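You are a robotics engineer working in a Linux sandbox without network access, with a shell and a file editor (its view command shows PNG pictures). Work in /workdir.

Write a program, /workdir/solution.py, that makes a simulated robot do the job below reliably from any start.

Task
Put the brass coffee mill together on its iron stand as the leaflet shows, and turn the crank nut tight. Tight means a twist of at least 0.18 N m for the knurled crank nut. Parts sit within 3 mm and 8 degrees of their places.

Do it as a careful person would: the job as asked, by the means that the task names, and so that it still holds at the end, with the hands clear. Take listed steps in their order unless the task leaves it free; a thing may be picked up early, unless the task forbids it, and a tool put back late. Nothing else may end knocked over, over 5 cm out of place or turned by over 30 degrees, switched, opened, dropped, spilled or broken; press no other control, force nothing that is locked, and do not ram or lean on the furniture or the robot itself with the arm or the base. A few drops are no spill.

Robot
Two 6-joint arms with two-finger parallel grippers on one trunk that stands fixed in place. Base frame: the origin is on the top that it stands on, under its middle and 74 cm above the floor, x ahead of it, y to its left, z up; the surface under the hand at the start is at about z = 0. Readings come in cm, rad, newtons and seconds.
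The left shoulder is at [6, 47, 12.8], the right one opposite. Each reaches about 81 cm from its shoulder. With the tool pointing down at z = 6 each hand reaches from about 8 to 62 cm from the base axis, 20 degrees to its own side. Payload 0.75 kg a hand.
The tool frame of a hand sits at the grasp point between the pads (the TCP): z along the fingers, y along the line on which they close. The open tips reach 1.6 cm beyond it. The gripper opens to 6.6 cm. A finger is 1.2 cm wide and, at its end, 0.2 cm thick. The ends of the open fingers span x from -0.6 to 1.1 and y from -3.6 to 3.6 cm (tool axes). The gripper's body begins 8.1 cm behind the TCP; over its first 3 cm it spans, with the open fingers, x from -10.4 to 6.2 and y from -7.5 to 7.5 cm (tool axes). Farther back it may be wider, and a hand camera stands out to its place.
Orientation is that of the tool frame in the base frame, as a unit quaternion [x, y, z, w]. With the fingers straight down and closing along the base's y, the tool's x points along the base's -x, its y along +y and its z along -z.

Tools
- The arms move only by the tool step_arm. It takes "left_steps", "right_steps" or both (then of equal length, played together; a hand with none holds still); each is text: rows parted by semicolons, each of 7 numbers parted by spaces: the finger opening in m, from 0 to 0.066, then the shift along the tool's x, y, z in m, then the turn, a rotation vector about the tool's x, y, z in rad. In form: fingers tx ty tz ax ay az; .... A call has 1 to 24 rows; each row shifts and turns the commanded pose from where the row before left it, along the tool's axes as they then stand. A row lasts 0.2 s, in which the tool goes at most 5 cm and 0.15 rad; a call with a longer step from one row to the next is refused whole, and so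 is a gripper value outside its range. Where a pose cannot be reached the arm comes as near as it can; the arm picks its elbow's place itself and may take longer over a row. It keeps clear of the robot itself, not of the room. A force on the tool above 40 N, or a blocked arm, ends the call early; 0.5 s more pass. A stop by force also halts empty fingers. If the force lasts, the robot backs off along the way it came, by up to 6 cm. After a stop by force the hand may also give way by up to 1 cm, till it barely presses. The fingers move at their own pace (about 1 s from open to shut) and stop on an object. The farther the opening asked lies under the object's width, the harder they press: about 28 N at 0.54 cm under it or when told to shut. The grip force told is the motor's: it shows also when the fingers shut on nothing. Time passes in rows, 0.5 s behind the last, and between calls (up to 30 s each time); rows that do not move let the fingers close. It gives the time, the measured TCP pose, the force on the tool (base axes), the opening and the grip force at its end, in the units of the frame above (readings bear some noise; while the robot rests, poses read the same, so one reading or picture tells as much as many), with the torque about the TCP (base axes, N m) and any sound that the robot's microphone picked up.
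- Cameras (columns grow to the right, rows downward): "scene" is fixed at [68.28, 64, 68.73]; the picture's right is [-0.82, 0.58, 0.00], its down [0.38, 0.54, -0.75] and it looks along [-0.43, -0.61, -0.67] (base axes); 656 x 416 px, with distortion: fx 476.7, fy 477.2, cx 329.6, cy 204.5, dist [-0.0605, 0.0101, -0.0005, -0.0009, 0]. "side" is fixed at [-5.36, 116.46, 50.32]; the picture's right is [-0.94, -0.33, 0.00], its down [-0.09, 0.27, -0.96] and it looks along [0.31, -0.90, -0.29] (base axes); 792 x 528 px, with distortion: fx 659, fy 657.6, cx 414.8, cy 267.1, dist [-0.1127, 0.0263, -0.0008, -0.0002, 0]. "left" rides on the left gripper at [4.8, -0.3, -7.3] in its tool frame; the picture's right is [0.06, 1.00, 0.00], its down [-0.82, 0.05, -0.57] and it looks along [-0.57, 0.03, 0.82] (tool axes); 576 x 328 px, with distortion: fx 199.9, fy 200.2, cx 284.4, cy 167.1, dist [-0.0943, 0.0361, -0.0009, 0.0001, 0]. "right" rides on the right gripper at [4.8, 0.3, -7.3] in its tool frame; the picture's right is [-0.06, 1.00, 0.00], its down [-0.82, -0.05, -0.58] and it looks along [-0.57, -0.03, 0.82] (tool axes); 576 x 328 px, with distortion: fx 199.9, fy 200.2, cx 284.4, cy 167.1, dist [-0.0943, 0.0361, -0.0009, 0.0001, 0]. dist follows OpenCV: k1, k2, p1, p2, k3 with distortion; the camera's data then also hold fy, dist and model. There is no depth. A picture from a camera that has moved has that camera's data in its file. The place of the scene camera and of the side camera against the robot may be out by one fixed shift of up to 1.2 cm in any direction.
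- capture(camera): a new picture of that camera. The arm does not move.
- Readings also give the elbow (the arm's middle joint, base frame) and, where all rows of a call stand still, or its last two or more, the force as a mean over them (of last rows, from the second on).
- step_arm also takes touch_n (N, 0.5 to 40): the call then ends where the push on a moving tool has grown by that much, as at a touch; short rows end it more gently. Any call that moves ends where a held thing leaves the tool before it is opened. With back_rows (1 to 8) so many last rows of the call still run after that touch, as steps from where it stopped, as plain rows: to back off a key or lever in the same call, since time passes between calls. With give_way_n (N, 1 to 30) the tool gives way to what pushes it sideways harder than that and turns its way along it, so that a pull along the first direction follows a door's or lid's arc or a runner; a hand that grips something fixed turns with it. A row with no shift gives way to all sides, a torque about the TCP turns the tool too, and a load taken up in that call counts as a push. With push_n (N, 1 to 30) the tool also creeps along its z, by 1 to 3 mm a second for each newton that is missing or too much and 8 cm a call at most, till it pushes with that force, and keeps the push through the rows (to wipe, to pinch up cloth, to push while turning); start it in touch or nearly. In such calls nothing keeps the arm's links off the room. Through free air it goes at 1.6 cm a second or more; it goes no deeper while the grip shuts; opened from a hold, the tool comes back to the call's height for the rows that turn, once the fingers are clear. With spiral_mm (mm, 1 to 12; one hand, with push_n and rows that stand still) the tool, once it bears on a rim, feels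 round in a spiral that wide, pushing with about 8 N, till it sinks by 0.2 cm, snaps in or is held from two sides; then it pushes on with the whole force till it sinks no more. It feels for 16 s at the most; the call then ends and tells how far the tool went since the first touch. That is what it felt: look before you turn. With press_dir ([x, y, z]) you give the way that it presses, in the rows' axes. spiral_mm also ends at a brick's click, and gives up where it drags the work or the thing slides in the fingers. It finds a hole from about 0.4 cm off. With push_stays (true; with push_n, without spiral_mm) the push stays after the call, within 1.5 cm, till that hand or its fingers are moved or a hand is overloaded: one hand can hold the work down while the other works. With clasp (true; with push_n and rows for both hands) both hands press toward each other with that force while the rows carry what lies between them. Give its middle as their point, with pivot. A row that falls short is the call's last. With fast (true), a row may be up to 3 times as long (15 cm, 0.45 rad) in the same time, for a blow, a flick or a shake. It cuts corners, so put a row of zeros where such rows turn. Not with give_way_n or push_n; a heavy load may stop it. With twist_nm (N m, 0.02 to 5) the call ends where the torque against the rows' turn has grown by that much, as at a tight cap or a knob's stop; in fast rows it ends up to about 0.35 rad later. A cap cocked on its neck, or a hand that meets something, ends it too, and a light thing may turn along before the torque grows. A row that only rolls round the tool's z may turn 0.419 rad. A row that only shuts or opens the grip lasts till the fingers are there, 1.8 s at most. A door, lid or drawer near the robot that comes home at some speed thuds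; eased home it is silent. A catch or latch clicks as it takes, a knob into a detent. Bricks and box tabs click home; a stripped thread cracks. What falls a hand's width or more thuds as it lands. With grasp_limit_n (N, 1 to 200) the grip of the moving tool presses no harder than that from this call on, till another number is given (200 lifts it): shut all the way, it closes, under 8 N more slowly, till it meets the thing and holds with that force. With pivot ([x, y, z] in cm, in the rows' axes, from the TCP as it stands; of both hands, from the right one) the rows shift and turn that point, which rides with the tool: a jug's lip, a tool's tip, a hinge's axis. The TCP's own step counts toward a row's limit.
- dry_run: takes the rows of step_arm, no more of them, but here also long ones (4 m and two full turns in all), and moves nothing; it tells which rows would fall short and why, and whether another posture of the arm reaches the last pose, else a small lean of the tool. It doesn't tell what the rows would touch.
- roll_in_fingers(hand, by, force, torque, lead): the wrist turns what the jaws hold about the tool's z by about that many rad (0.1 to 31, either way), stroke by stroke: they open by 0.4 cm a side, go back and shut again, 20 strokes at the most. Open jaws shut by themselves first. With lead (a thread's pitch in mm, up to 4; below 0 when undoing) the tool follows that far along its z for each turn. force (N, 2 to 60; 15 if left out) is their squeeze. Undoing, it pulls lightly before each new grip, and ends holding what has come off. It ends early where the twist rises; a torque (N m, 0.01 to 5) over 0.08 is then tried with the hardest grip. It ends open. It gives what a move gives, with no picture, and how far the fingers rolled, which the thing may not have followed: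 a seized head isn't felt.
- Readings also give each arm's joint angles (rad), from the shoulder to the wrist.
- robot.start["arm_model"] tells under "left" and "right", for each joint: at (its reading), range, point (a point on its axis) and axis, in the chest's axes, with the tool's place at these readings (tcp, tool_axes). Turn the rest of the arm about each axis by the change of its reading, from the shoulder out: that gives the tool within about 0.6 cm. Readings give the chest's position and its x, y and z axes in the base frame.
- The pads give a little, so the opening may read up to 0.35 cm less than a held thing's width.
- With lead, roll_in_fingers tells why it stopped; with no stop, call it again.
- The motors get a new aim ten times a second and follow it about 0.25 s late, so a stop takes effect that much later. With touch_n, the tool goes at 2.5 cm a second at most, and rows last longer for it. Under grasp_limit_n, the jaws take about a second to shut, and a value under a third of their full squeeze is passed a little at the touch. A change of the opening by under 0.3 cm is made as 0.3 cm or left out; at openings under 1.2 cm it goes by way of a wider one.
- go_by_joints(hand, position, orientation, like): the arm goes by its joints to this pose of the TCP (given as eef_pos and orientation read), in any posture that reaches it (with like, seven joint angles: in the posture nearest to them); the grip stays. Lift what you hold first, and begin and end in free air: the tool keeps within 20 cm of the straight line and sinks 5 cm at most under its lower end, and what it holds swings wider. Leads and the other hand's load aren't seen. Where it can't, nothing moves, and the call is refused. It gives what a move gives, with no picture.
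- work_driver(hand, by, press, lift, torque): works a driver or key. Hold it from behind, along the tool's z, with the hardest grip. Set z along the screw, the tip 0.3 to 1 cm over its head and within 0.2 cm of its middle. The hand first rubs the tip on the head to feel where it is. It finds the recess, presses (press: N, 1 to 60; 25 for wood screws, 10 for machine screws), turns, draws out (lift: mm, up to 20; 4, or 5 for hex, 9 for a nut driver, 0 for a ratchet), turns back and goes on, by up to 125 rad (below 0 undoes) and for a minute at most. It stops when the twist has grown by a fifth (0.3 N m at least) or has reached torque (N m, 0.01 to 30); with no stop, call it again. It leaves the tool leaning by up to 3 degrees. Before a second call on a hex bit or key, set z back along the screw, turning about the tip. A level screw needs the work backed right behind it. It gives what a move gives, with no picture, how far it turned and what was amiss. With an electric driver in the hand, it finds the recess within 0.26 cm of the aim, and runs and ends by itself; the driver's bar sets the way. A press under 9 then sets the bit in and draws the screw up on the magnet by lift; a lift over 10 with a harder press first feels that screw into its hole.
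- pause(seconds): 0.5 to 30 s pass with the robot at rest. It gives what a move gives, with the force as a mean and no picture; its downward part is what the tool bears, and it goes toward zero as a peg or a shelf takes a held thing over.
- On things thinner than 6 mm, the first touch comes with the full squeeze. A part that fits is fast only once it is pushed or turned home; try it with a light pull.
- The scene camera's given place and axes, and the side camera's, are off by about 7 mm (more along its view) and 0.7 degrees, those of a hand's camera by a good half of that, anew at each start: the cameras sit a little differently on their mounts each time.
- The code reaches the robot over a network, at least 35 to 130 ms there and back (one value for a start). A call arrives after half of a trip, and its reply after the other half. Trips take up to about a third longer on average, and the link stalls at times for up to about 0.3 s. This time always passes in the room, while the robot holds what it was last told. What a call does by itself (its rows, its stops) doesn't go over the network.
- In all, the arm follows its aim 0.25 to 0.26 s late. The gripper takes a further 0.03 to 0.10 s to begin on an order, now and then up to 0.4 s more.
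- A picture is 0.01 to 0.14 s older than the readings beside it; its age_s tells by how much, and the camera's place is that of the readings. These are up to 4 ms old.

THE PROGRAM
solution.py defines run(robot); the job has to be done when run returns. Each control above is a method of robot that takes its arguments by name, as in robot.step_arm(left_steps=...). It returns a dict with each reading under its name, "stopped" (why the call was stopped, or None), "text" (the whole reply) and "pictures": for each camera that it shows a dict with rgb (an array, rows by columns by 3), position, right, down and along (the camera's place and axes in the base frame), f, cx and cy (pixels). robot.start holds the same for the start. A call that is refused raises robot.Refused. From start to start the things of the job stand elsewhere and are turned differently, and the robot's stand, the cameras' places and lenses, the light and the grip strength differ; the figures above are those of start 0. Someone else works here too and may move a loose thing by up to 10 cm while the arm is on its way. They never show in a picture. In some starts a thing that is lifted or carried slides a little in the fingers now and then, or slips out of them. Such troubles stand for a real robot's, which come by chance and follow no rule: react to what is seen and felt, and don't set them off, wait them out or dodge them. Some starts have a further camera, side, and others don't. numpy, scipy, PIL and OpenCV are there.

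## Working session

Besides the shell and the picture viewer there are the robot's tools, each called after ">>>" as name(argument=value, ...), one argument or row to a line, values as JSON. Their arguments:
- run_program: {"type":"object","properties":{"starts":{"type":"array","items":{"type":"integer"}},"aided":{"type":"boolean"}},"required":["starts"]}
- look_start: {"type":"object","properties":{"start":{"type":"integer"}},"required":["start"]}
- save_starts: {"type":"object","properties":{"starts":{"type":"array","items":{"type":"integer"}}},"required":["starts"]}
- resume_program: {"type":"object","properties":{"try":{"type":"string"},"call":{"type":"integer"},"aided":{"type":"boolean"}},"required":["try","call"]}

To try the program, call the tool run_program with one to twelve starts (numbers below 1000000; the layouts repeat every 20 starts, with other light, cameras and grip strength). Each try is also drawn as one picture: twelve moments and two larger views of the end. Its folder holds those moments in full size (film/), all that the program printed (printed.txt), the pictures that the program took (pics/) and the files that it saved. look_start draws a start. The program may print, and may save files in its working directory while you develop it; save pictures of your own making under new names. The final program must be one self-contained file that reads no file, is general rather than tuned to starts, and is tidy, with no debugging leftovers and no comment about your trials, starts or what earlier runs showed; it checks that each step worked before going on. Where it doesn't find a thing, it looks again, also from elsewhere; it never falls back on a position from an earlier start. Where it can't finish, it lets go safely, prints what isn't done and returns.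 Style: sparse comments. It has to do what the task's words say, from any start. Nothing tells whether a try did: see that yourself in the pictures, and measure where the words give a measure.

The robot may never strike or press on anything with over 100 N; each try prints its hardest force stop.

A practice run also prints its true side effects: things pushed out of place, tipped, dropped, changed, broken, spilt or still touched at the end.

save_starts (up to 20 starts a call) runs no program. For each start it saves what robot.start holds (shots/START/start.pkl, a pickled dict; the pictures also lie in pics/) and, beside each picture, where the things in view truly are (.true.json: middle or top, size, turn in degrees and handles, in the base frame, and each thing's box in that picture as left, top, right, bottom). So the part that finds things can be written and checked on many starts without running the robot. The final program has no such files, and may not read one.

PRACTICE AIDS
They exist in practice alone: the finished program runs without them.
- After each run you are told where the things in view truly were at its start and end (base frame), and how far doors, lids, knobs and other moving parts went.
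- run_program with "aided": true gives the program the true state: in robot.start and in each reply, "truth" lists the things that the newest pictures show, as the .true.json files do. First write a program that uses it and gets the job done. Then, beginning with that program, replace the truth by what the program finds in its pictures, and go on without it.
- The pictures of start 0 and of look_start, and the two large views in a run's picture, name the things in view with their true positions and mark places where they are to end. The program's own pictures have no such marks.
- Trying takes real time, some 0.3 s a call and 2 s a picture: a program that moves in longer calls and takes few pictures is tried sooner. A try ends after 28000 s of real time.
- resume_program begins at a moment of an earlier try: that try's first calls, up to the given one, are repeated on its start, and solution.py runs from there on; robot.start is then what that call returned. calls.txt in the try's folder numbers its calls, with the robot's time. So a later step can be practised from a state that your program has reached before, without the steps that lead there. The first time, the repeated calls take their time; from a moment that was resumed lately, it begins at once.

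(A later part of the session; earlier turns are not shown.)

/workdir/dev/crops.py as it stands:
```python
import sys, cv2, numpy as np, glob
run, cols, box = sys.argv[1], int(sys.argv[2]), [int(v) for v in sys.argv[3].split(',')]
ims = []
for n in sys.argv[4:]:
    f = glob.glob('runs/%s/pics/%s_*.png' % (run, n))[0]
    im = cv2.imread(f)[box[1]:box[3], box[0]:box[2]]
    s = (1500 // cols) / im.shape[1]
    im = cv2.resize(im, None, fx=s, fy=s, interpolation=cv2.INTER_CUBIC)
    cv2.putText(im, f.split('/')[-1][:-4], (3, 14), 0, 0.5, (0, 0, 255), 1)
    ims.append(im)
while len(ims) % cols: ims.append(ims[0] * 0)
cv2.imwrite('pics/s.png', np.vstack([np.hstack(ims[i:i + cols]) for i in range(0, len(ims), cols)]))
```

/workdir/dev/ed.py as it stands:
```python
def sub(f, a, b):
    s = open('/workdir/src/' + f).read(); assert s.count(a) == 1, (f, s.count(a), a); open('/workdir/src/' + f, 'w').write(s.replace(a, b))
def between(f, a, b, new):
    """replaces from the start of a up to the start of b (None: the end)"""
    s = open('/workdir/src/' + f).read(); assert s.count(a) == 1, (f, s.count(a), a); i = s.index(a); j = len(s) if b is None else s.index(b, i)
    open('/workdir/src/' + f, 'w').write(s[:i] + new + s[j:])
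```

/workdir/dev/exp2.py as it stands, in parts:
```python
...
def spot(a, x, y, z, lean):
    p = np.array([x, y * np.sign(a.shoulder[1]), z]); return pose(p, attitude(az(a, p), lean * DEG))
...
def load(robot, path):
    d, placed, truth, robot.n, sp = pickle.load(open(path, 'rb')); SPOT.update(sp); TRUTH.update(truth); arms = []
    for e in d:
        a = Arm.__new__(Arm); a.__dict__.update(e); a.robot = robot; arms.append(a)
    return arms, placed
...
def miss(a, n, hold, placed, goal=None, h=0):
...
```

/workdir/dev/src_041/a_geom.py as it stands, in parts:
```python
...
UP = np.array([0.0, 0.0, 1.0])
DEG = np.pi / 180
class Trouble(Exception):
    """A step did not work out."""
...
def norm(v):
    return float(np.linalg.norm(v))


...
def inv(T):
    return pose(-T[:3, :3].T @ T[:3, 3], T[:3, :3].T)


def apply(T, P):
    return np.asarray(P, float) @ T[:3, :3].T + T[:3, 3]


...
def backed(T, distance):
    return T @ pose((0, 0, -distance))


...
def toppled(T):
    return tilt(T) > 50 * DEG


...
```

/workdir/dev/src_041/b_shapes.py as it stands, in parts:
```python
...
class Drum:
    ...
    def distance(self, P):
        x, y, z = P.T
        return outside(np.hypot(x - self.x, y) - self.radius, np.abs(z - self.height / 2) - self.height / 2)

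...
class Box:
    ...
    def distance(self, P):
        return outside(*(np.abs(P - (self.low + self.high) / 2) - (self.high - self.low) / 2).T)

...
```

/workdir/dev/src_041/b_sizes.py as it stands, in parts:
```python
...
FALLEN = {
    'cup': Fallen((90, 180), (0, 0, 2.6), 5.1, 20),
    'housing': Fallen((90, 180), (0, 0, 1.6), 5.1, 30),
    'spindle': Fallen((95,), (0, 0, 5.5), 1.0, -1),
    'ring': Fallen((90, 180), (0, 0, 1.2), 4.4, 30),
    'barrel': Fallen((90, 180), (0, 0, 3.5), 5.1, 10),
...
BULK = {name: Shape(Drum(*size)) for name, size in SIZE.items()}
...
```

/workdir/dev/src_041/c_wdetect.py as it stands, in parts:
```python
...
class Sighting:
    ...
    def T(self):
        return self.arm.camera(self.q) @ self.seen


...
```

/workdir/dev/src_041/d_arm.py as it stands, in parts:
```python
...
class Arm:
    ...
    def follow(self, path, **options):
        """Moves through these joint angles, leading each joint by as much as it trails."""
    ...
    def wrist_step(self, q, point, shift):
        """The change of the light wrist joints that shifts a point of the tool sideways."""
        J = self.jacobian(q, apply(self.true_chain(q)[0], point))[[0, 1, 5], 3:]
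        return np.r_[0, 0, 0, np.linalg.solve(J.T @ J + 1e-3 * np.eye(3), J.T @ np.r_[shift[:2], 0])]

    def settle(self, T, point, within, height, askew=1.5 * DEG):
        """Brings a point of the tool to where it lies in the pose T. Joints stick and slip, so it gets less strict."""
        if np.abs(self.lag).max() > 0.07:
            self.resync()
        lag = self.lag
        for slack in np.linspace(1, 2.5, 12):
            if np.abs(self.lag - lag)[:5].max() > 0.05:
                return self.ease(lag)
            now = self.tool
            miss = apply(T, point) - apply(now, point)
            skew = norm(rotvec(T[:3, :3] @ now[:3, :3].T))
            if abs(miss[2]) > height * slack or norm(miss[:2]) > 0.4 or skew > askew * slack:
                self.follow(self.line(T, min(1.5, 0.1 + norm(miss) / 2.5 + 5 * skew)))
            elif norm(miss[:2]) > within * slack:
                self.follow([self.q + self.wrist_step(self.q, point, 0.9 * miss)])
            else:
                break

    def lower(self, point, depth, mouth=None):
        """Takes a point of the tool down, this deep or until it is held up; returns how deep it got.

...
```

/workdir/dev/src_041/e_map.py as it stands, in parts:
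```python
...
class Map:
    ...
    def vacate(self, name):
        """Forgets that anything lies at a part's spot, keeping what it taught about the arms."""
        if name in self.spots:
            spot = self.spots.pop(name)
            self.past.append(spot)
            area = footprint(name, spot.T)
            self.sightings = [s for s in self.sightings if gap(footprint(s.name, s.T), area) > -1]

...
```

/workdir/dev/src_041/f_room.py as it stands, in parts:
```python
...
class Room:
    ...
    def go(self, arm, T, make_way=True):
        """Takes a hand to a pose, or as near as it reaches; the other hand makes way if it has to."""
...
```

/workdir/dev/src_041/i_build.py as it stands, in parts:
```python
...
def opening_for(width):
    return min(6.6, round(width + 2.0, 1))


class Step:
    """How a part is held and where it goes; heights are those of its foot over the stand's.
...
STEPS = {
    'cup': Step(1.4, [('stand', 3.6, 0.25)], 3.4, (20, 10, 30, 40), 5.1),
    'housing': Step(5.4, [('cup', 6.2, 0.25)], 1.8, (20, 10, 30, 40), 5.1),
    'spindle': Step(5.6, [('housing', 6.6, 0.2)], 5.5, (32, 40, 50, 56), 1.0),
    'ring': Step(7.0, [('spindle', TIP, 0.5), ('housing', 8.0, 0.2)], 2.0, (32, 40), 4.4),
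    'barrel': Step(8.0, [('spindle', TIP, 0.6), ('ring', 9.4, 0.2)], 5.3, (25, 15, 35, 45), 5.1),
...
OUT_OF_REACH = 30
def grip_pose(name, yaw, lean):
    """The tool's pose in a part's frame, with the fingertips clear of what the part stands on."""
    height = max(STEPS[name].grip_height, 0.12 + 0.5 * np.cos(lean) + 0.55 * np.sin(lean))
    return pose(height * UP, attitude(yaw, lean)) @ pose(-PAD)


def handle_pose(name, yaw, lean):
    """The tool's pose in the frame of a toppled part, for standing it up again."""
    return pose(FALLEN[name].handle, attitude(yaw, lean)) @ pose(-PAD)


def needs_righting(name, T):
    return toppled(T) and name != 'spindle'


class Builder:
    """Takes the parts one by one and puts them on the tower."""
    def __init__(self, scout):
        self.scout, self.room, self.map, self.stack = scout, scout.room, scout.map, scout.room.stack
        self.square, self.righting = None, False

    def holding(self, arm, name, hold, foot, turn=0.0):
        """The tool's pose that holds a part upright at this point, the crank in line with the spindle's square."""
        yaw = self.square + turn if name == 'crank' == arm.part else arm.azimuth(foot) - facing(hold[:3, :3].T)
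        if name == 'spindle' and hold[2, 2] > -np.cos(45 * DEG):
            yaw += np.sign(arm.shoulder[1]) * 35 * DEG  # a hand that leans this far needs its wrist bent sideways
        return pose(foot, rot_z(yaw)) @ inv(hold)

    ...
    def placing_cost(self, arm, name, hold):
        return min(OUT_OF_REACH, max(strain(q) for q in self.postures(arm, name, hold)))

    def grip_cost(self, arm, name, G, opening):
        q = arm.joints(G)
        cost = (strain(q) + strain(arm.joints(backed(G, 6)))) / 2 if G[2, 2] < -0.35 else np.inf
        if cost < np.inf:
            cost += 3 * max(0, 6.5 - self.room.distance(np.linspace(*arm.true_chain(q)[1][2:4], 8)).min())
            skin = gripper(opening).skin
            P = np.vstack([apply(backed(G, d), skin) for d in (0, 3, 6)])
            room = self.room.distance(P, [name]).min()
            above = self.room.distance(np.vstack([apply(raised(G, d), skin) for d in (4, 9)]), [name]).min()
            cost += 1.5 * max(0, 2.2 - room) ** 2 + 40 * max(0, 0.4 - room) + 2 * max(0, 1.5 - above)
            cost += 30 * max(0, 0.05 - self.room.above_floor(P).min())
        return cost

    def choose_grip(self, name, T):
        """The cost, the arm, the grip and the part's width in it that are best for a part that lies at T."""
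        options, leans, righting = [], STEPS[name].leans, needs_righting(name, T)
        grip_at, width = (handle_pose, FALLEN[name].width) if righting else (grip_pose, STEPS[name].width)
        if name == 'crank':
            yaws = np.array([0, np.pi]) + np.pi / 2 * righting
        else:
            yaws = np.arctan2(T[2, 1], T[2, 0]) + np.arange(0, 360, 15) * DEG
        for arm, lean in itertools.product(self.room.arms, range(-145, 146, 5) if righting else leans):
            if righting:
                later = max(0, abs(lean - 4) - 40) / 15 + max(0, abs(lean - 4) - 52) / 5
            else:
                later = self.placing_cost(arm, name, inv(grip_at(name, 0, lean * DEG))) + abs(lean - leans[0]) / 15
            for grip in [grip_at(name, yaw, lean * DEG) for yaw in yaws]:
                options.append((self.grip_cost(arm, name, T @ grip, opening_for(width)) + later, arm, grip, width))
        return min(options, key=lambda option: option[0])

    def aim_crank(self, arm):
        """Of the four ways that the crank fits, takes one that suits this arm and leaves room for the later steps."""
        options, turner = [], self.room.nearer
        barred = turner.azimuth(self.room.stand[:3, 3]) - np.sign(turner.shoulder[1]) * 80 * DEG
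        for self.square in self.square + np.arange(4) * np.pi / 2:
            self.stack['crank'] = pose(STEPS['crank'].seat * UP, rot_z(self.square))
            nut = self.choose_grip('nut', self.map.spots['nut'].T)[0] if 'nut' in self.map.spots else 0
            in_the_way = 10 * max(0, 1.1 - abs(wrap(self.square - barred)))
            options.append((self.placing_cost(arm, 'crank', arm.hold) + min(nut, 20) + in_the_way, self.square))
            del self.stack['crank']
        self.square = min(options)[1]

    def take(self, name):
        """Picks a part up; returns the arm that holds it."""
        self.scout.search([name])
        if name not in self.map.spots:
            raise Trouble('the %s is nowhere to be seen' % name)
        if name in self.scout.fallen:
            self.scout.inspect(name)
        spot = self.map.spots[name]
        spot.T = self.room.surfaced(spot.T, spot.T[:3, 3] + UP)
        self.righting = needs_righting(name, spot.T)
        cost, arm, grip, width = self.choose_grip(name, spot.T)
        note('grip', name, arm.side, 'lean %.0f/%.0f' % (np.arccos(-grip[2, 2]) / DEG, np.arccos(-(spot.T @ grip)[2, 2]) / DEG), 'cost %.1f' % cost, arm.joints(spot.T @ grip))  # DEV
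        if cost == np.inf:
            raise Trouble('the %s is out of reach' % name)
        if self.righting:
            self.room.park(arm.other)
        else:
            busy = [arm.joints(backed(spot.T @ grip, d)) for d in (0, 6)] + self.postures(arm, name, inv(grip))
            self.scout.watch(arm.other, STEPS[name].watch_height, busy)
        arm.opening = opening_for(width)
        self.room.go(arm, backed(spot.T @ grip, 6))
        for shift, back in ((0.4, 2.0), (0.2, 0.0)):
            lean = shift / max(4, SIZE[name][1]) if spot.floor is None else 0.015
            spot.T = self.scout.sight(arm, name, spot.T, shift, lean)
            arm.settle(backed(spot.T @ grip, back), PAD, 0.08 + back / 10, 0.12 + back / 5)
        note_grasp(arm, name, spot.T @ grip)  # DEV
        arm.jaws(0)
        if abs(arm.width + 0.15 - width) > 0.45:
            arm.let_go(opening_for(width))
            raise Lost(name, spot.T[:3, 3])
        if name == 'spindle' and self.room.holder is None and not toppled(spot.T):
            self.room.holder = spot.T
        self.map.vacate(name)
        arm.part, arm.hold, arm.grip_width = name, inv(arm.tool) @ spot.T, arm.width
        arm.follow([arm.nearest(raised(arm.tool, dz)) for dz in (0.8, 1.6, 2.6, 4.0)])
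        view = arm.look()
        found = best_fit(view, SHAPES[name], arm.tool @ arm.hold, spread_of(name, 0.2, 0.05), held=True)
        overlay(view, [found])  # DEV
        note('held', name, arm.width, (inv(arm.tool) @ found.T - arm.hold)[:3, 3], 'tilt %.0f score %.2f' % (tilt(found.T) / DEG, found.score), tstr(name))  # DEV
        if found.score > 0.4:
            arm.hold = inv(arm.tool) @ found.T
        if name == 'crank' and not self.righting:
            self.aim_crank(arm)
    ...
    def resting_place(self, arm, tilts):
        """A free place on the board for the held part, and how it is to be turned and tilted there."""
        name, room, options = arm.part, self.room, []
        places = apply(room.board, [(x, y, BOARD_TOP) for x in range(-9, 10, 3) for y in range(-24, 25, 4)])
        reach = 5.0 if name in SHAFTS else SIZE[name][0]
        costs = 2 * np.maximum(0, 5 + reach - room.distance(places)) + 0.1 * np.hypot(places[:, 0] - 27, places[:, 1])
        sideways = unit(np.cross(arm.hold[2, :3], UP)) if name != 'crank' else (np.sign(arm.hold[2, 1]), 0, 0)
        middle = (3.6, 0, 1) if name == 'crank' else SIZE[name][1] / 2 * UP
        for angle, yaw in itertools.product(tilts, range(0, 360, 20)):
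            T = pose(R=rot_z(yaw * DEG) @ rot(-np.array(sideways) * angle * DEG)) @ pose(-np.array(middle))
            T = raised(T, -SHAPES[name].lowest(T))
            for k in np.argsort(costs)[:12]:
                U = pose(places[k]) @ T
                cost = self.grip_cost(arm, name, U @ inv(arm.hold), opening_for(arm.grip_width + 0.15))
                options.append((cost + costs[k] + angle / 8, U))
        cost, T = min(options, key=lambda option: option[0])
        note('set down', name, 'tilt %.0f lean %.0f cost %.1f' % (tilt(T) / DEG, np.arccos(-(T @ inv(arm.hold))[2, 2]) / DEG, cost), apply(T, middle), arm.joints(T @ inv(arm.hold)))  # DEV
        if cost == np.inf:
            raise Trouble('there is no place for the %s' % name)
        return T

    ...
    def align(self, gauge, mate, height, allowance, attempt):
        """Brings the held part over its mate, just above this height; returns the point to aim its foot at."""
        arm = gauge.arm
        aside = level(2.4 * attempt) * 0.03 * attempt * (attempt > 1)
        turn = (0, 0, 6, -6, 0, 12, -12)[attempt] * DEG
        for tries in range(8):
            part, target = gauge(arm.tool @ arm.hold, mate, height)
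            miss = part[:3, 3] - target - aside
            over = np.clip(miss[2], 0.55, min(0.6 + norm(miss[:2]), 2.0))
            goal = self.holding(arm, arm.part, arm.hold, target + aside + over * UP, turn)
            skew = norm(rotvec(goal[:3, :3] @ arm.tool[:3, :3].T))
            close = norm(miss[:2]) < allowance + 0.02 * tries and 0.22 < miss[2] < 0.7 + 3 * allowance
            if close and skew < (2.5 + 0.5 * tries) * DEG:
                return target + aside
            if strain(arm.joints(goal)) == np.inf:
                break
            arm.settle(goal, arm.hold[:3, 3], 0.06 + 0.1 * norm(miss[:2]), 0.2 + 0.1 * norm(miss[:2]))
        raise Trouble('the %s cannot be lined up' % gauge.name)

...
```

View /workdir/pics/s.png

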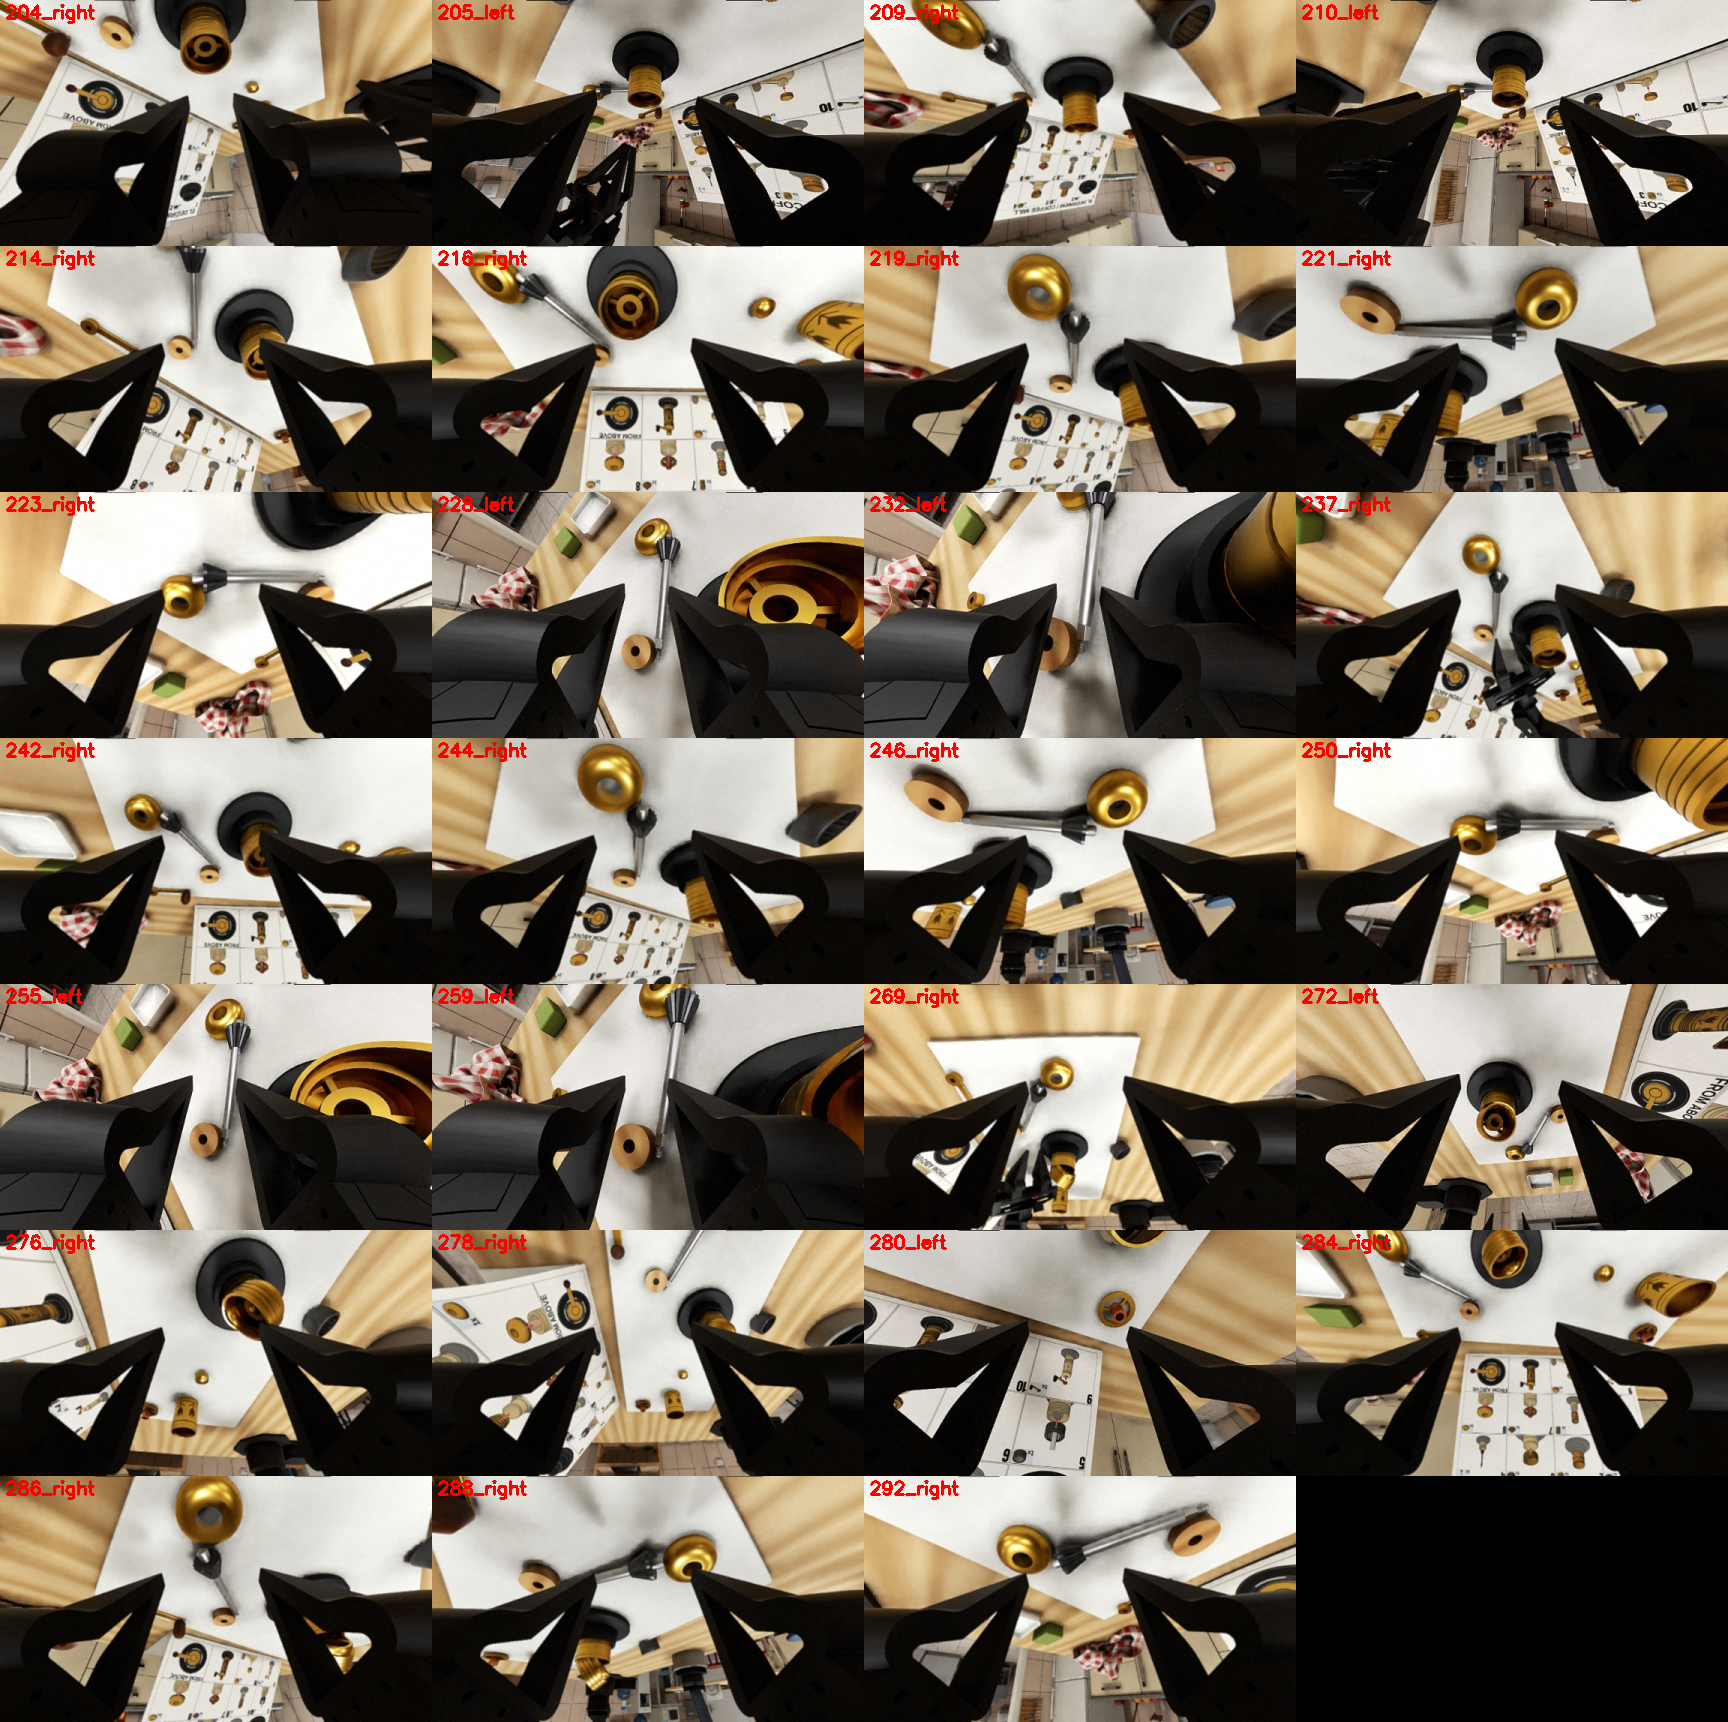

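```bash
cd /workdir && for d in runs/040_* runs/038_* runs/034_*; do f=$d/notes.txt; [ -f $f ] || f=$d/printed.txt; echo "$(basename $d) $(grep -m1 'grip spindle' $f | cut -d' ' -f4-8) | $(grep -m2 'gauge spindle' $f | sed -E 's/.*housing //; s/ \[\[.*//' | tr '\n' ';')"; done; sed -n 1,58p src/f_room.py
```

```text
040_start103 right lean 32/32 cost 0.3 | [-1.92 -3.45  2.53] t0.9 true [-1.92 -3.43  2.35] t1/0;[ 0.06 -0.23  1.74] t1.0 true [ 0.04 -0.21  1.65] t1/0;
040_start107 right lean 32/32 cost 0.3 | [-2.15 -3.5   3.14] t1.0 true [-2.18 -3.46  2.95] t1/0;[0.01 0.04 1.8 ] t0.2 true [0.08 0.   1.65] t1/0;
040_start113 right lean 32/32 cost 0.1 | [-2.3  -3.45  2.96] t1.0 true [-2.39 -3.42  2.75] t1/0;[ 0.09 -0.08  1.73] t0.5 true [-0.02 -0.26  1.55] t0/0;
040_start116 right lean 32/32 cost 0.5 | [-0.97 -3.73  3.1 ] t1.1 true [-0.94 -3.72  2.95] t1/0;[ 0.03 -0.29  1.82] t0.5 true [ 0.1  -0.26  1.75] t1/0;
040_start22 right lean 32/32 cost 0.3 | [-1.97 -3.11  2.95] t0.3 true [-1.97 -3.21  2.75] t1/0;[-0.11 -0.3   1.72] t0.5 true [-0.11 -0.36  1.55] t0/0;
040_start23 right lean 32/32 cost 0.3 | [-1.9  -3.34  2.56] t0.8 true [-1.91 -3.44  2.45] t1/0;[-0.03 -0.1   1.77] t0.7 true [-0.04 -0.17  1.65] t0/0;
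040_start31 left lean 32/32 cost 0.0 | [-1.37  4.31  3.46] t1.8 true [-1.35  4.29  3.35] t1/0;[ 0.01 -0.11  1.68] t1.0 true [-0.   -0.08  1.55] t1/0;
040_start34 left lean 32/32 cost 0.0 | [-1.37  4.38  2.94] t0.7 true [-1.31  4.48  2.85] t1/0;[0.12 0.01 1.92] t0.0 true [0.1  0.1  1.85] t1/0;
040_start37 left lean 32/32 cost 0.0 | [-2.44  4.09  2.85] t1.1 true [-2.43  3.89  2.75] t1/0;[0.21 0.05 1.91] t0.9 true [ 0.25 -0.    1.85] t2/0;
040_start9 right lean 32/32 cost 0.2 | [-1.92 -3.15  2.85] t0.8 true [-1.91 -3.15  2.65] t1/0;[ 0.09 -0.41  1.88] t0.2 true [ 0.09 -0.42  1.75] t1/0;
038_start100 right lean 32/32 cost 0.1 | [-2.15 -3.17  2.93] t0.6 true [-2.13 -3.19  2.75] t1/0;[ 0.19 -0.13  1.84] t0.2 true [ 0.12 -0.11  1.65] t1/0;
038_start103 right lean 32/32 cost 0.3 | [-1.82 -3.4   2.88] t0.6 true [-1.73 -3.51  2.75] t1/0;[ 0.02 -0.14  1.72] t0.4 true [-0.01 -0.14  1.65] t0/0;
038_start104 left lean 32/32 cost 0.0 | [-1.66  3.83  3.27] t0.7 true [-1.66  3.92  3.15] t1/0;[ 0.3  -0.02  1.79] t0.1 true [0.4  0.09 1.65] t0/0;
038_start107 right lean 32/32 cost 0.3 | [-2.11 -3.45  2.84] t0.8 true [-2.13 -3.45  2.65] t1/0;[ 0.05 -0.11  2.04] t0.2 true [-0.01 -0.22  1.85] t0/0;
038_start2 right lean 32/32 cost 0.3 | [-2.18 -3.24  2.81] t0.8 true [-2.11 -3.28  2.65] t1/0;[ 0.04 -0.24  2.  ] t0.7 true [ 0.07 -0.27  1.85] t0/0;
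038_start31 left lean 32/32 cost 0.0 | [-1.26  4.1   3.15] t0.2 true [-1.19  4.23  2.95] t1/0;[ 0.15 -0.21  2.02] t0.2 true [ 0.12 -0.01  1.95] t2/0;
038_start38 right lean 32/32 cost 0.5 | [-1.94 -3.65  2.77] t1.2 true [-1.88 -3.72  2.55] t2/0;[ 0.16 -0.17  1.84] t0.3 true [ 0.19 -0.14  1.75] t0/0;
038_start9 right lean 32/32 cost 0.2 | [-2.3  -2.81  3.2 ] t0.9 true [-2.3  -2.94  2.95] t1/0;[ 0.19 -0.35  1.75] t0.7 true [ 0.24 -0.23  1.65] t1/0;
034_start20 right lean 32/32 cost 0.1 | [-2.15 -3.33  3.08] t1.0 true [-2.11 -3.32  2.95] t1/0;[ 0.25 -0.04  1.9 ] t0.3 true [ 0.3  -0.04  1.75] t0/0;
034_start22 right lean 32/32 cost 0.3 | [-2.14 -3.36  3.03] t0.9 true [-2.1  -3.41  2.85] t1/0;[-0.09 -0.04  1.8 ] t0.4 true [ 0.05 -0.19  1.75] t1/0;
034_start23 right lean 32/32 cost 0.3 | [-1.89 -3.43  2.41] t0.8 true [-1.8  -3.5   2.25] t1/0;[-0.04 -0.26  1.84] t0.5 true [-0.01 -0.26  1.75] t0/0;
034_start27 right lean 32/32 cost 0.3 | [-2.06 -3.3   2.6 ] t0.4 true [-2.06 -3.34  2.35] t1/0;[0.25 0.09 1.85] t1.7 true [0.39 0.08 1.75] t1/0;
034_start30 right lean 32/32 cost 0.6 | [-1.61 -3.44  2.77] t1.4 true [-1.58 -3.59  2.55] t2/0;[-0.04 -0.26  1.5 ] t0.7 true [-0.12 -0.38  1.45] t0/0;
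034_start31 left lean 32/32 cost 0.0 | [-1.49  4.2   3.45] t0.9 true [-1.52  4.31  3.25] t1/0;[ 0.06 -0.04  1.69] t0.4 true [0.09 0.15 1.65] t1/0;
034_start33 right lean 32/32 cost 0.1 | [-2.42 -3.52  3.06] t1.5 true [-2.43 -3.47  2.85] t2/0;[ 0.07 -0.06  1.89] t1.0 true [ 0.11 -0.09  1.75] t1/0;
034_start34 left lean 32/32 cost 0.0 | [-1.45  4.35  2.76] t0.6 true [-1.47  4.43  2.65] t0/0;[-0.02  0.18  2.09] t0.8 true [-0.05  0.29  1.95] t1/0;
034_start36 right lean 32/32 cost 0.5 | [-1.13 -3.73  2.81] t1.0 true [-1.04 -3.79  2.65] t0/0;[ 0.03 -0.11  1.88] t1.4 true [ 0.06 -0.26  1.75] t1/0;
034_start37 left lean 32/32 cost 0.0 | [-2.2   3.98  3.06] t0.6 true [-2.25  3.95  2.95] t1/0;[ 0.16 -0.05  1.88] t0.2 true [0.1  0.02 1.75] t0/0;
034_start38 right lean 32/32 cost 0.5 | [-1.58 -3.76  2.92] t0.8 true [-1.52 -3.75  2.75] t1/0;[0.1  0.03 1.94] t0.2 true [0.01 0.08 1.75] t1/0;
034_start39 left lean 32/32 cost 0.0 | [-1.86  3.3   3.48] t2.4 true [-1.63  3.37  3.36] t1/0;[-0.33 -0.12  1.93] t1.8 true [-0.22 -0.03  1.85] t2/0;
# ---------------------------------------------------------------- room

MARGIN = 2.5
POLE = Shape(Drum(5, 6), Drum(2.5, 80))
HOLDER = Shape(Drum(1.9, 1.0))


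def find_board(views):
    """The board's pose, from its near edge and its ends; behind it stands the leaflet, which is white too."""
    P = table_grid(0.5, BOARD_TOP)
    seen = [steeply_seen(view, P) for view in views]
    white = (sum(whiteness(view, P) * s for view, s in zip(views, seen)) / (sum(seen) + 0.3)).astype(np.float32)
    X, Y = np.meshgrid(np.arange(-22, 22.1, 0.5), np.arange(-38, 38.1, 0.5))
    best = (-np.inf, None)
    for yaw in np.arange(-12, 13) * DEG:
        x, y = X * np.cos(yaw) + Y * np.sin(yaw), Y * np.cos(yaw) - X * np.sin(yaw)
        beyond = outside(-15 - x, np.abs(y) - 30)
        pattern = -beyond * np.exp(-beyond ** 2 / 5) * np.clip(14 - x, 0, 1)
        match = cv2.filter2D(white, -1, pattern.astype(np.float32), borderType=cv2.BORDER_CONSTANT)
        if match.max() > best[0]:
            best = (match.max(), pose(P.reshape(-1, 3)[match.argmax()] * [1, 1, 0], rot_z(yaw)))
    return best[1]


class Room:
    """What the hands have to keep clear of, and ways around it."""

    def __init__(self, arms):
        self.arms, self.map, self.board, self.holder = arms, Map(arms), None, None
        self.stack = {'stand': np.eye(4)}
        arms[0].other, arms[1].other = arms[1], arms[0]

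    @property
    def stand(self):
        if 'stand' not in self.map.spots:
            raise Trouble('the stand is nowhere to be seen')
        return pose(self.map.spots['stand'].T[:3, 3])

    @property
    def nearer(self):
        """The arm whose shoulder is nearer to the stand."""
        return min(self.arms, key=lambda arm: norm(arm.shoulder - self.stand[:3, 3]))

    @property
    def loose(self):
        """The stand, and the parts that are neither on it nor in a hand."""
        return ['stand'] + [name for name in SHAPES if name not in [*self.stack, *(arm.part for arm in self.arms)]]

    def things(self):
        things = {name: spot.T for name, spot in self.map.spots.items()}
        if 'stand' in things:
            things.update({name: self.stand @ T for name, T in self.stack.items()})
        return things

    def above_floor(self, P):
        x, y, z = apply(inv(self.board), P).T
        return np.minimum(z, outside(np.abs(x) - 15, np.abs(y) - 30, z - BOARD_TOP))
```

```bash
cd /workdir && python3 dev/crops.py 041_start135 3 160,0,420,300 144 146 149 147 150 157; python3 - <<'EOF'
import json, glob, os, numpy as np
np.set_printoptions(precision=2, suppress=True)
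for f in sorted(glob.glob('/workdir/runs/041_start135/pics/*.json')):
    n = int(os.path.basename(f)[:3])
    if 120 <= n <= 200:
        d = json.load(open(f)); print(os.path.basename(f), np.array(d['position']), np.array(d['along']), np.array(d['right']))
EOF
```

```text
120_left.json [30.65  0.27 14.95] [ 0.41 -0.71 -0.57] [ 0.86  0.51 -0.01]
121_right.json [ 17.02 -20.15  14.62] [ 0.74  0.56 -0.38] [-0.6   0.8   0.01]
125_left.json [30.04  1.16 18.54] [ 0.41 -0.72 -0.56] [ 0.86  0.51 -0.03]
126_right.json [ 17.02 -20.15  14.62] [ 0.74  0.56 -0.38] [-0.6   0.8   0.01]
129_right.json [ 35.62 -18.63  17.4 ] [ 0.74  0.54 -0.41] [-0.57  0.82  0.06]
133_right.json [ 37.06 -16.81  13.66] [ 0.74  0.54 -0.4 ] [-0.58  0.82  0.03]
144_right.json [ 37.75 -16.44  15.83] [ 0.74  0.52 -0.43] [-0.56  0.83  0.06]
146_right.json [ 27.53 -15.82  21.32] [ 0.54  0.74 -0.4 ] [-0.79  0.61  0.06]
147_left.json [20.5   8.68 19.86] [ 0.66 -0.68 -0.31] [ 0.72  0.7  -0.01]
149_right.json [ 29.9  -12.38  21.13] [ 0.53  0.72 -0.44] [-0.79  0.61  0.05]
150_left.json [20.49  8.68 19.86] [ 0.66 -0.69 -0.31] [ 0.72  0.7  -0.01]
156_right.json [ 30.51 -11.77  20.34] [ 0.5   0.72 -0.47] [-0.79  0.61  0.09]
157_left.json [20.47  8.69 19.89] [ 0.66 -0.69 -0.31] [ 0.72  0.69 -0.01]
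159_right.json [ 29.91 -12.58  20.54] [ 0.49  0.73 -0.48] [-0.78  0.61  0.12]
160_left.json [20.47  8.69 19.9 ] [ 0.66 -0.69 -0.31] [ 0.72  0.69 -0.01]
162_right.json [ 30.93 -11.92  20.76] [ 0.48  0.72 -0.49] [-0.78  0.61  0.13]
163_left.json [20.46  8.69 19.9 ] [ 0.66 -0.69 -0.31] [ 0.72  0.69 -0.01]
196_right.json [ 30.87 -11.78  18.86] [ 0.47  0.71 -0.53] [-0.78  0.62  0.14]
197_left.json [20.4  8.7 20. ] [ 0.66 -0.69 -0.31] [ 0.72  0.69 -0.01]
199_right.json [ 30.5  -12.26  18.05] [ 0.49  0.74 -0.47] [-0.78  0.61  0.14]
200_left.json [20.4   8.71 20.01] [ 0.66 -0.69 -0.31] [ 0.72  0.69 -0.01]
```

View /workdir/pics/s.png

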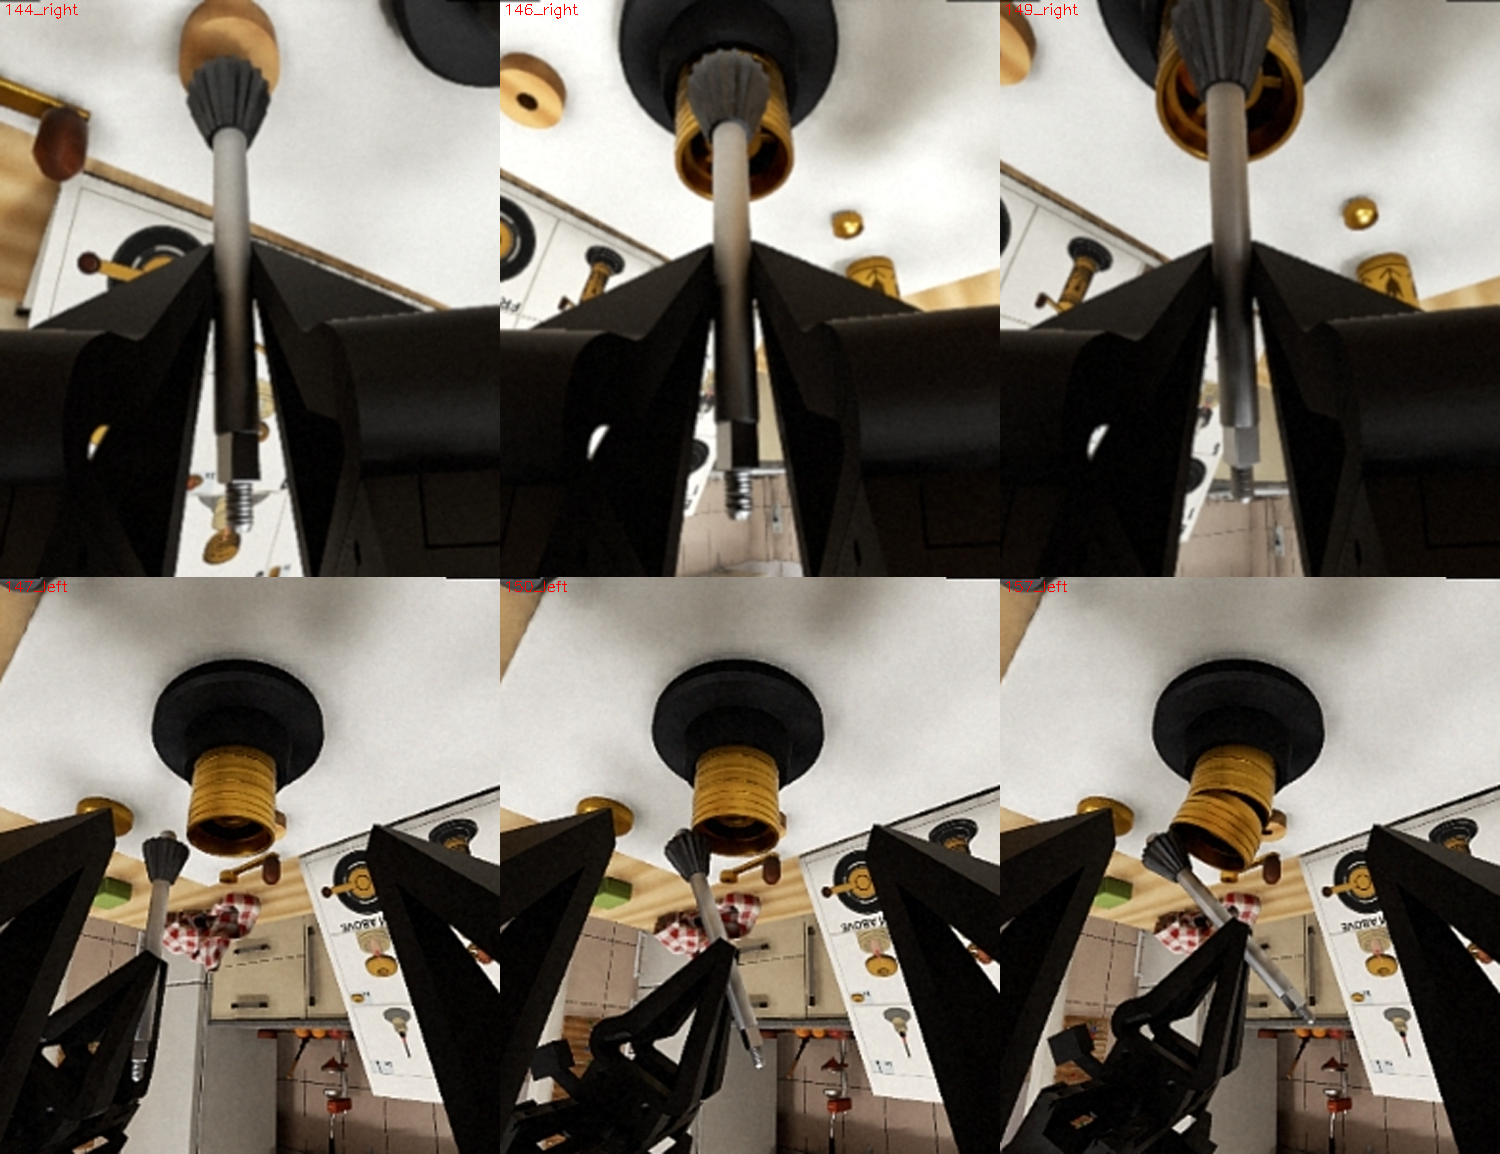

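```bash
cd /workdir && python3 - <<'EOF'
import sys; sys.path.insert(0, 'dev')
from ed import *
# a higher way in for the spindle, and rising first for any part that hangs low
sub('i_build.py', "'spindle': Step(5.6, [('housing', 6.6, 0.2)], 5.5, (32, 40, 50, 56), 1.0),",
    "'spindle': Step(5.6, [('housing', 8.0, 0.5), ('housing', 6.6, 0.2)], 5.5, (32, 40, 50, 56), 1.0),")
sub('i_build.py', '''            over = np.clip(miss[2], 0.55, min(0.6 + norm(miss[:2]), 2.0))
            goal = self.holding(arm, arm.part, arm.hold, target + aside + over * UP, turn)
''', '''            over = np.clip(miss[2], 0.55, min(0.6 + norm(miss[:2]), 2.0)) * UP
            if norm(miss[:2]) > 1.5 and miss[2] < 1.2:
                over = np.r_[miss[:2], 2.2]  # it hangs too low to pass over the mate, so it goes up first
            goal = self.holding(arm, arm.part, arm.hold, target + aside + over, turn)
''')
# no second try against an obstacle
sub('d_arm.py', '''                self.follow([self.q + self.wrist_step(self.q, point, 0.9 * miss)])
            else:
                break
''', '''                self.follow([self.q + self.wrist_step(self.q, point, 0.9 * miss)])
            else:
                break
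            if self.reply['stopped']:
                raise Trouble('the %s hand has run into something' % self.side)
''')
# grips
sub('i_build.py', '''def needs_righting(name, T):
    return toppled(T) and name != 'spindle'


''', '')
sub('i_build.py', "self.square, self.righting = None, False", "self.square, self.righting, self.failed = None, False, []")
between('i_build.py', '    def choose_grip(self, name, T):', '    def aim_crank', '''    def grips(self, name, T):
        """Each grip on a part that lies at T: its later cost, arm, pose, width, and whether it is only for righting."""
        step, yaws = STEPS[name], np.arctan2(T[2, 1], T[2, 0]) + np.arange(0, 360, 15) * DEG
        if name == 'crank':
            yaws = np.array([0, np.pi]) + np.pi / 2 * toppled(T)
        for arm, lean in itertools.product(self.room.arms, step.leans * (name == 'spindle' or not toppled(T))):
            later = self.placing_cost(arm, name, inv(grip_pose(name, 0, lean * DEG))) + abs(lean - step.leans[0]) / 15
            yield from ((later, arm, grip_pose(name, yaw, lean * DEG), step.width, False) for yaw in yaws)
        for arm, lean in itertools.product(self.room.arms, range(-145, 146, 5) if toppled(T) else ()):
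            later = max(0, abs(lean - 4) - 40) / 15 + max(0, abs(lean - 4) - 52) / 5
            if name == 'spindle':
                later = 10 + abs(abs(lean) - 90) / 20  # it is only moved to where there is more room
            yield from ((later, arm, handle_pose(name, yaw, lean * DEG), FALLEN[name].width, True) for yaw in yaws)

    def choose_grip(self, name, T):
        """The best of these grips, with its whole cost first; one that has just failed is shunned."""
        options = []
        for later, arm, grip, width, righting in self.grips(name, T):
            later += sum(8 for old in self.failed if norm((T @ grip - old) * (4, 4, 4, 1)) < 3.5)
            cost = later + self.grip_cost(arm, name, T @ grip, opening_for(width))
            options.append((cost, arm, grip, width, righting))
        return min(options, key=lambda option: option[0])

''')
sub('i_build.py', '''        self.righting = needs_righting(name, spot.T)
        cost, arm, grip, width = self.choose_grip(name, spot.T)
''', '''        cost, arm, grip, width, self.righting = self.choose_grip(name, spot.T)
''')
sub('i_build.py', '''        arm.opening = opening_for(width)
        self.room.go(arm, backed(spot.T @ grip, 6))
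''', '''        arm.opening = opening_for(width)
        self.failed.append(spot.T @ grip)
        self.room.go(arm, backed(spot.T @ grip, 6))
''')
sub('i_build.py', '''        self.map.vacate(name)
        arm.part, arm.hold''', '''        self.map.vacate(name)
        self.failed.clear()
        arm.part, arm.hold''')
sub('i_build.py', '''                options.append((cost + costs[k] + angle / 8, U))
''', '''                if cost < np.inf:
                    cost += 10 * max(0, 1.5 - room.distance(apply(U, BULK[name].skin)).min())
                if cost < np.inf and name == 'spindle':
                    G = U @ grip_pose(name, np.arctan2(-U[2, 1], -U[2, 0]), 50 * DEG)
                    cost += min(OUT_OF_REACH, *(self.grip_cost(hand, name, G, 3.0) for hand in room.arms))
                options.append((cost + costs[k] + angle / 8, U))
''')
EOF
cat src/a_geom.py | sed -n 1,112p | grep -n "def \|class "; grep -n "def toppled" -A3 src/*.py; grep -n "SHAFTS" src/*.py; cat dev/x8.py dev/z2.py | head -60
```

```text
16:class Trouble(Exception):
20:class Lost(Trouble):
23:    def __init__(self, name, place, fell=False):
30:def unit(v):
34:def norm(v):
38:def wrap(a, period=2 * np.pi):
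42:def rot(v):
46:def rotvec(R):
50:def rot_y(a):
55:def rot_z(a):
60:def pose(p=(0, 0, 0), R=np.eye(3)):
66:def inv(T):
70:def apply(T, P):
74:def raised(T, dz):
78:def backed(T, distance):
82:def nudged(T, d):
87:def tilt(T):
91:def toppled(T):
95:def level(yaw):
99:def circle(count):
103:def attitude(yaw, lean):
108:def facing(R):
src/a_geom.py:91:def toppled(T):
src/a_geom.py-92-    return tilt(T) > 50 * DEG
src/a_geom.py-93-
src/a_geom.py-94-
--
src/c_wdetect.py:101:def toppled_guesses(view, name, uv):
src/c_wdetect.py-102-    """Poses in which the named part could lie at this pixel after a fall."""
src/c_wdetect.py-103-    floor = BOARD_TOP * (whiteness(view, on_plane(view, uv, 2) + 4 * circle(24)).mean() > -0.2)
src/c_wdetect.py-104-    for angle in FALLEN[name].angles:
src/c_wdetect.py:7:SHAFTS = {'spindle': np.linspace((0, 0, 4), (0, 0, 13), 10), 'crank': np.linspace((0, 0, 0.16), (5.5, 0, 0.16), 10)}
src/c_wdetect.py:107:        count = 72 if name in SHAFTS else 1 if angle == 180 else 12
src/c_wdetect.py:109:        if name in SHAFTS:
src/c_wdetect.py:110:            marks = np.array([ridge(view, apply(T, SHAFTS[name])) for T in poses])
src/c_wdetect.py:122:    lean = 0.05 + 0.15 * tilt(T) if not toppled(T) else 0.05 if name in SHAFTS else 0.15
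src/h_job.py:123:            spread = spread_of(name, 0.35, 0.02 if name in SHAFTS else 0.035)
src/i_build.py:171:        reach = 5.0 if name in SHAFTS else SIZE[name][0]


def run(robot):
    np.set_printoptions(suppress=True, precision=3, linewidth=200)
    r = robot.pause(seconds=1)
    pics = {s: robot.capture(camera=s)['pictures'][s] for s in ('left', 'right')}
    for s in ('left', 'right'):
        print(s, r[s + '_eef_pos'], r[s + '_contact_force'], r[s + '_wrist_torque'], r[s + '_joint angles'], r[s + '_elbow'])
    robot.capture(camera='scene')
    import pickle
    start = pickle.load(open('/workdir/shots/7/start.pkl', 'rb'))
    class R: pass
    fake = R(); fake.start = dict(start, **{k: v for k, v in r.items() if k.startswith(('left', 'right'))}); fake.start['pictures'] = pics
    fake.step_arm = robot.step_arm
    arms = [Arm(fake, 'left'), Arm(fake, 'right')]
    arms[0].other, arms[1].other = arms[1], arms[0]
    for arm in arms:
        goal = arm.joints(arm.at_side(20, 36, 26, 0))
        print(arm.side, 'from', arm.q)
        arm.play(np.linspace(arm.q, goal, 12)[1:])
        print('miss', arm.q - goal, arm.reply['stopped'], arm.reply[arm.side + '_contact_force'], arm.reply[arm.side + '_joint angles'])
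        arm.play([arm.aim] * 3)
        print('miss', arm.q - goal)
exec(open('/workdir/dev/env.py').read())
L=loadlog('014_start3'); np.set_printoptions(precision=3)
for i,e in enumerate(L[:13]):
        c=e['cam']; R=Rotation.from_quat(e['read'][c+'_orientation']).as_matrix(); T=pose(e['read'][c+'_eef_pos'],R)
        print(i+1,e['tag'],e['call'],(inv(T)@View(e['pic']).T)[:3,3],e['pic'].get('age_s'),e['read']['t'],e['read'][c+'_contact_force'],e['read'][c+'_joint angles'])
print(L[9]['pic']['position'],L[9]['pic']['right'], L[9]['read']['left_orientation'])
```

>>> save_starts(
  starts=[113,135,130],
)

```text
shots/113: start.pkl, pics/000_scene.true.json, pics/000_right.true.json, pics/000_left.true.json, pics/000_side.true.json
shots/135: start.pkl, pics/000_scene.true.json, pics/000_right.true.json, pics/000_left.true.json, pics/000_side.true.json
shots/130: start.pkl, pics/000_scene.true.json, pics/000_right.true.json, pics/000_left.true.json, pics/000_side.true.json
```

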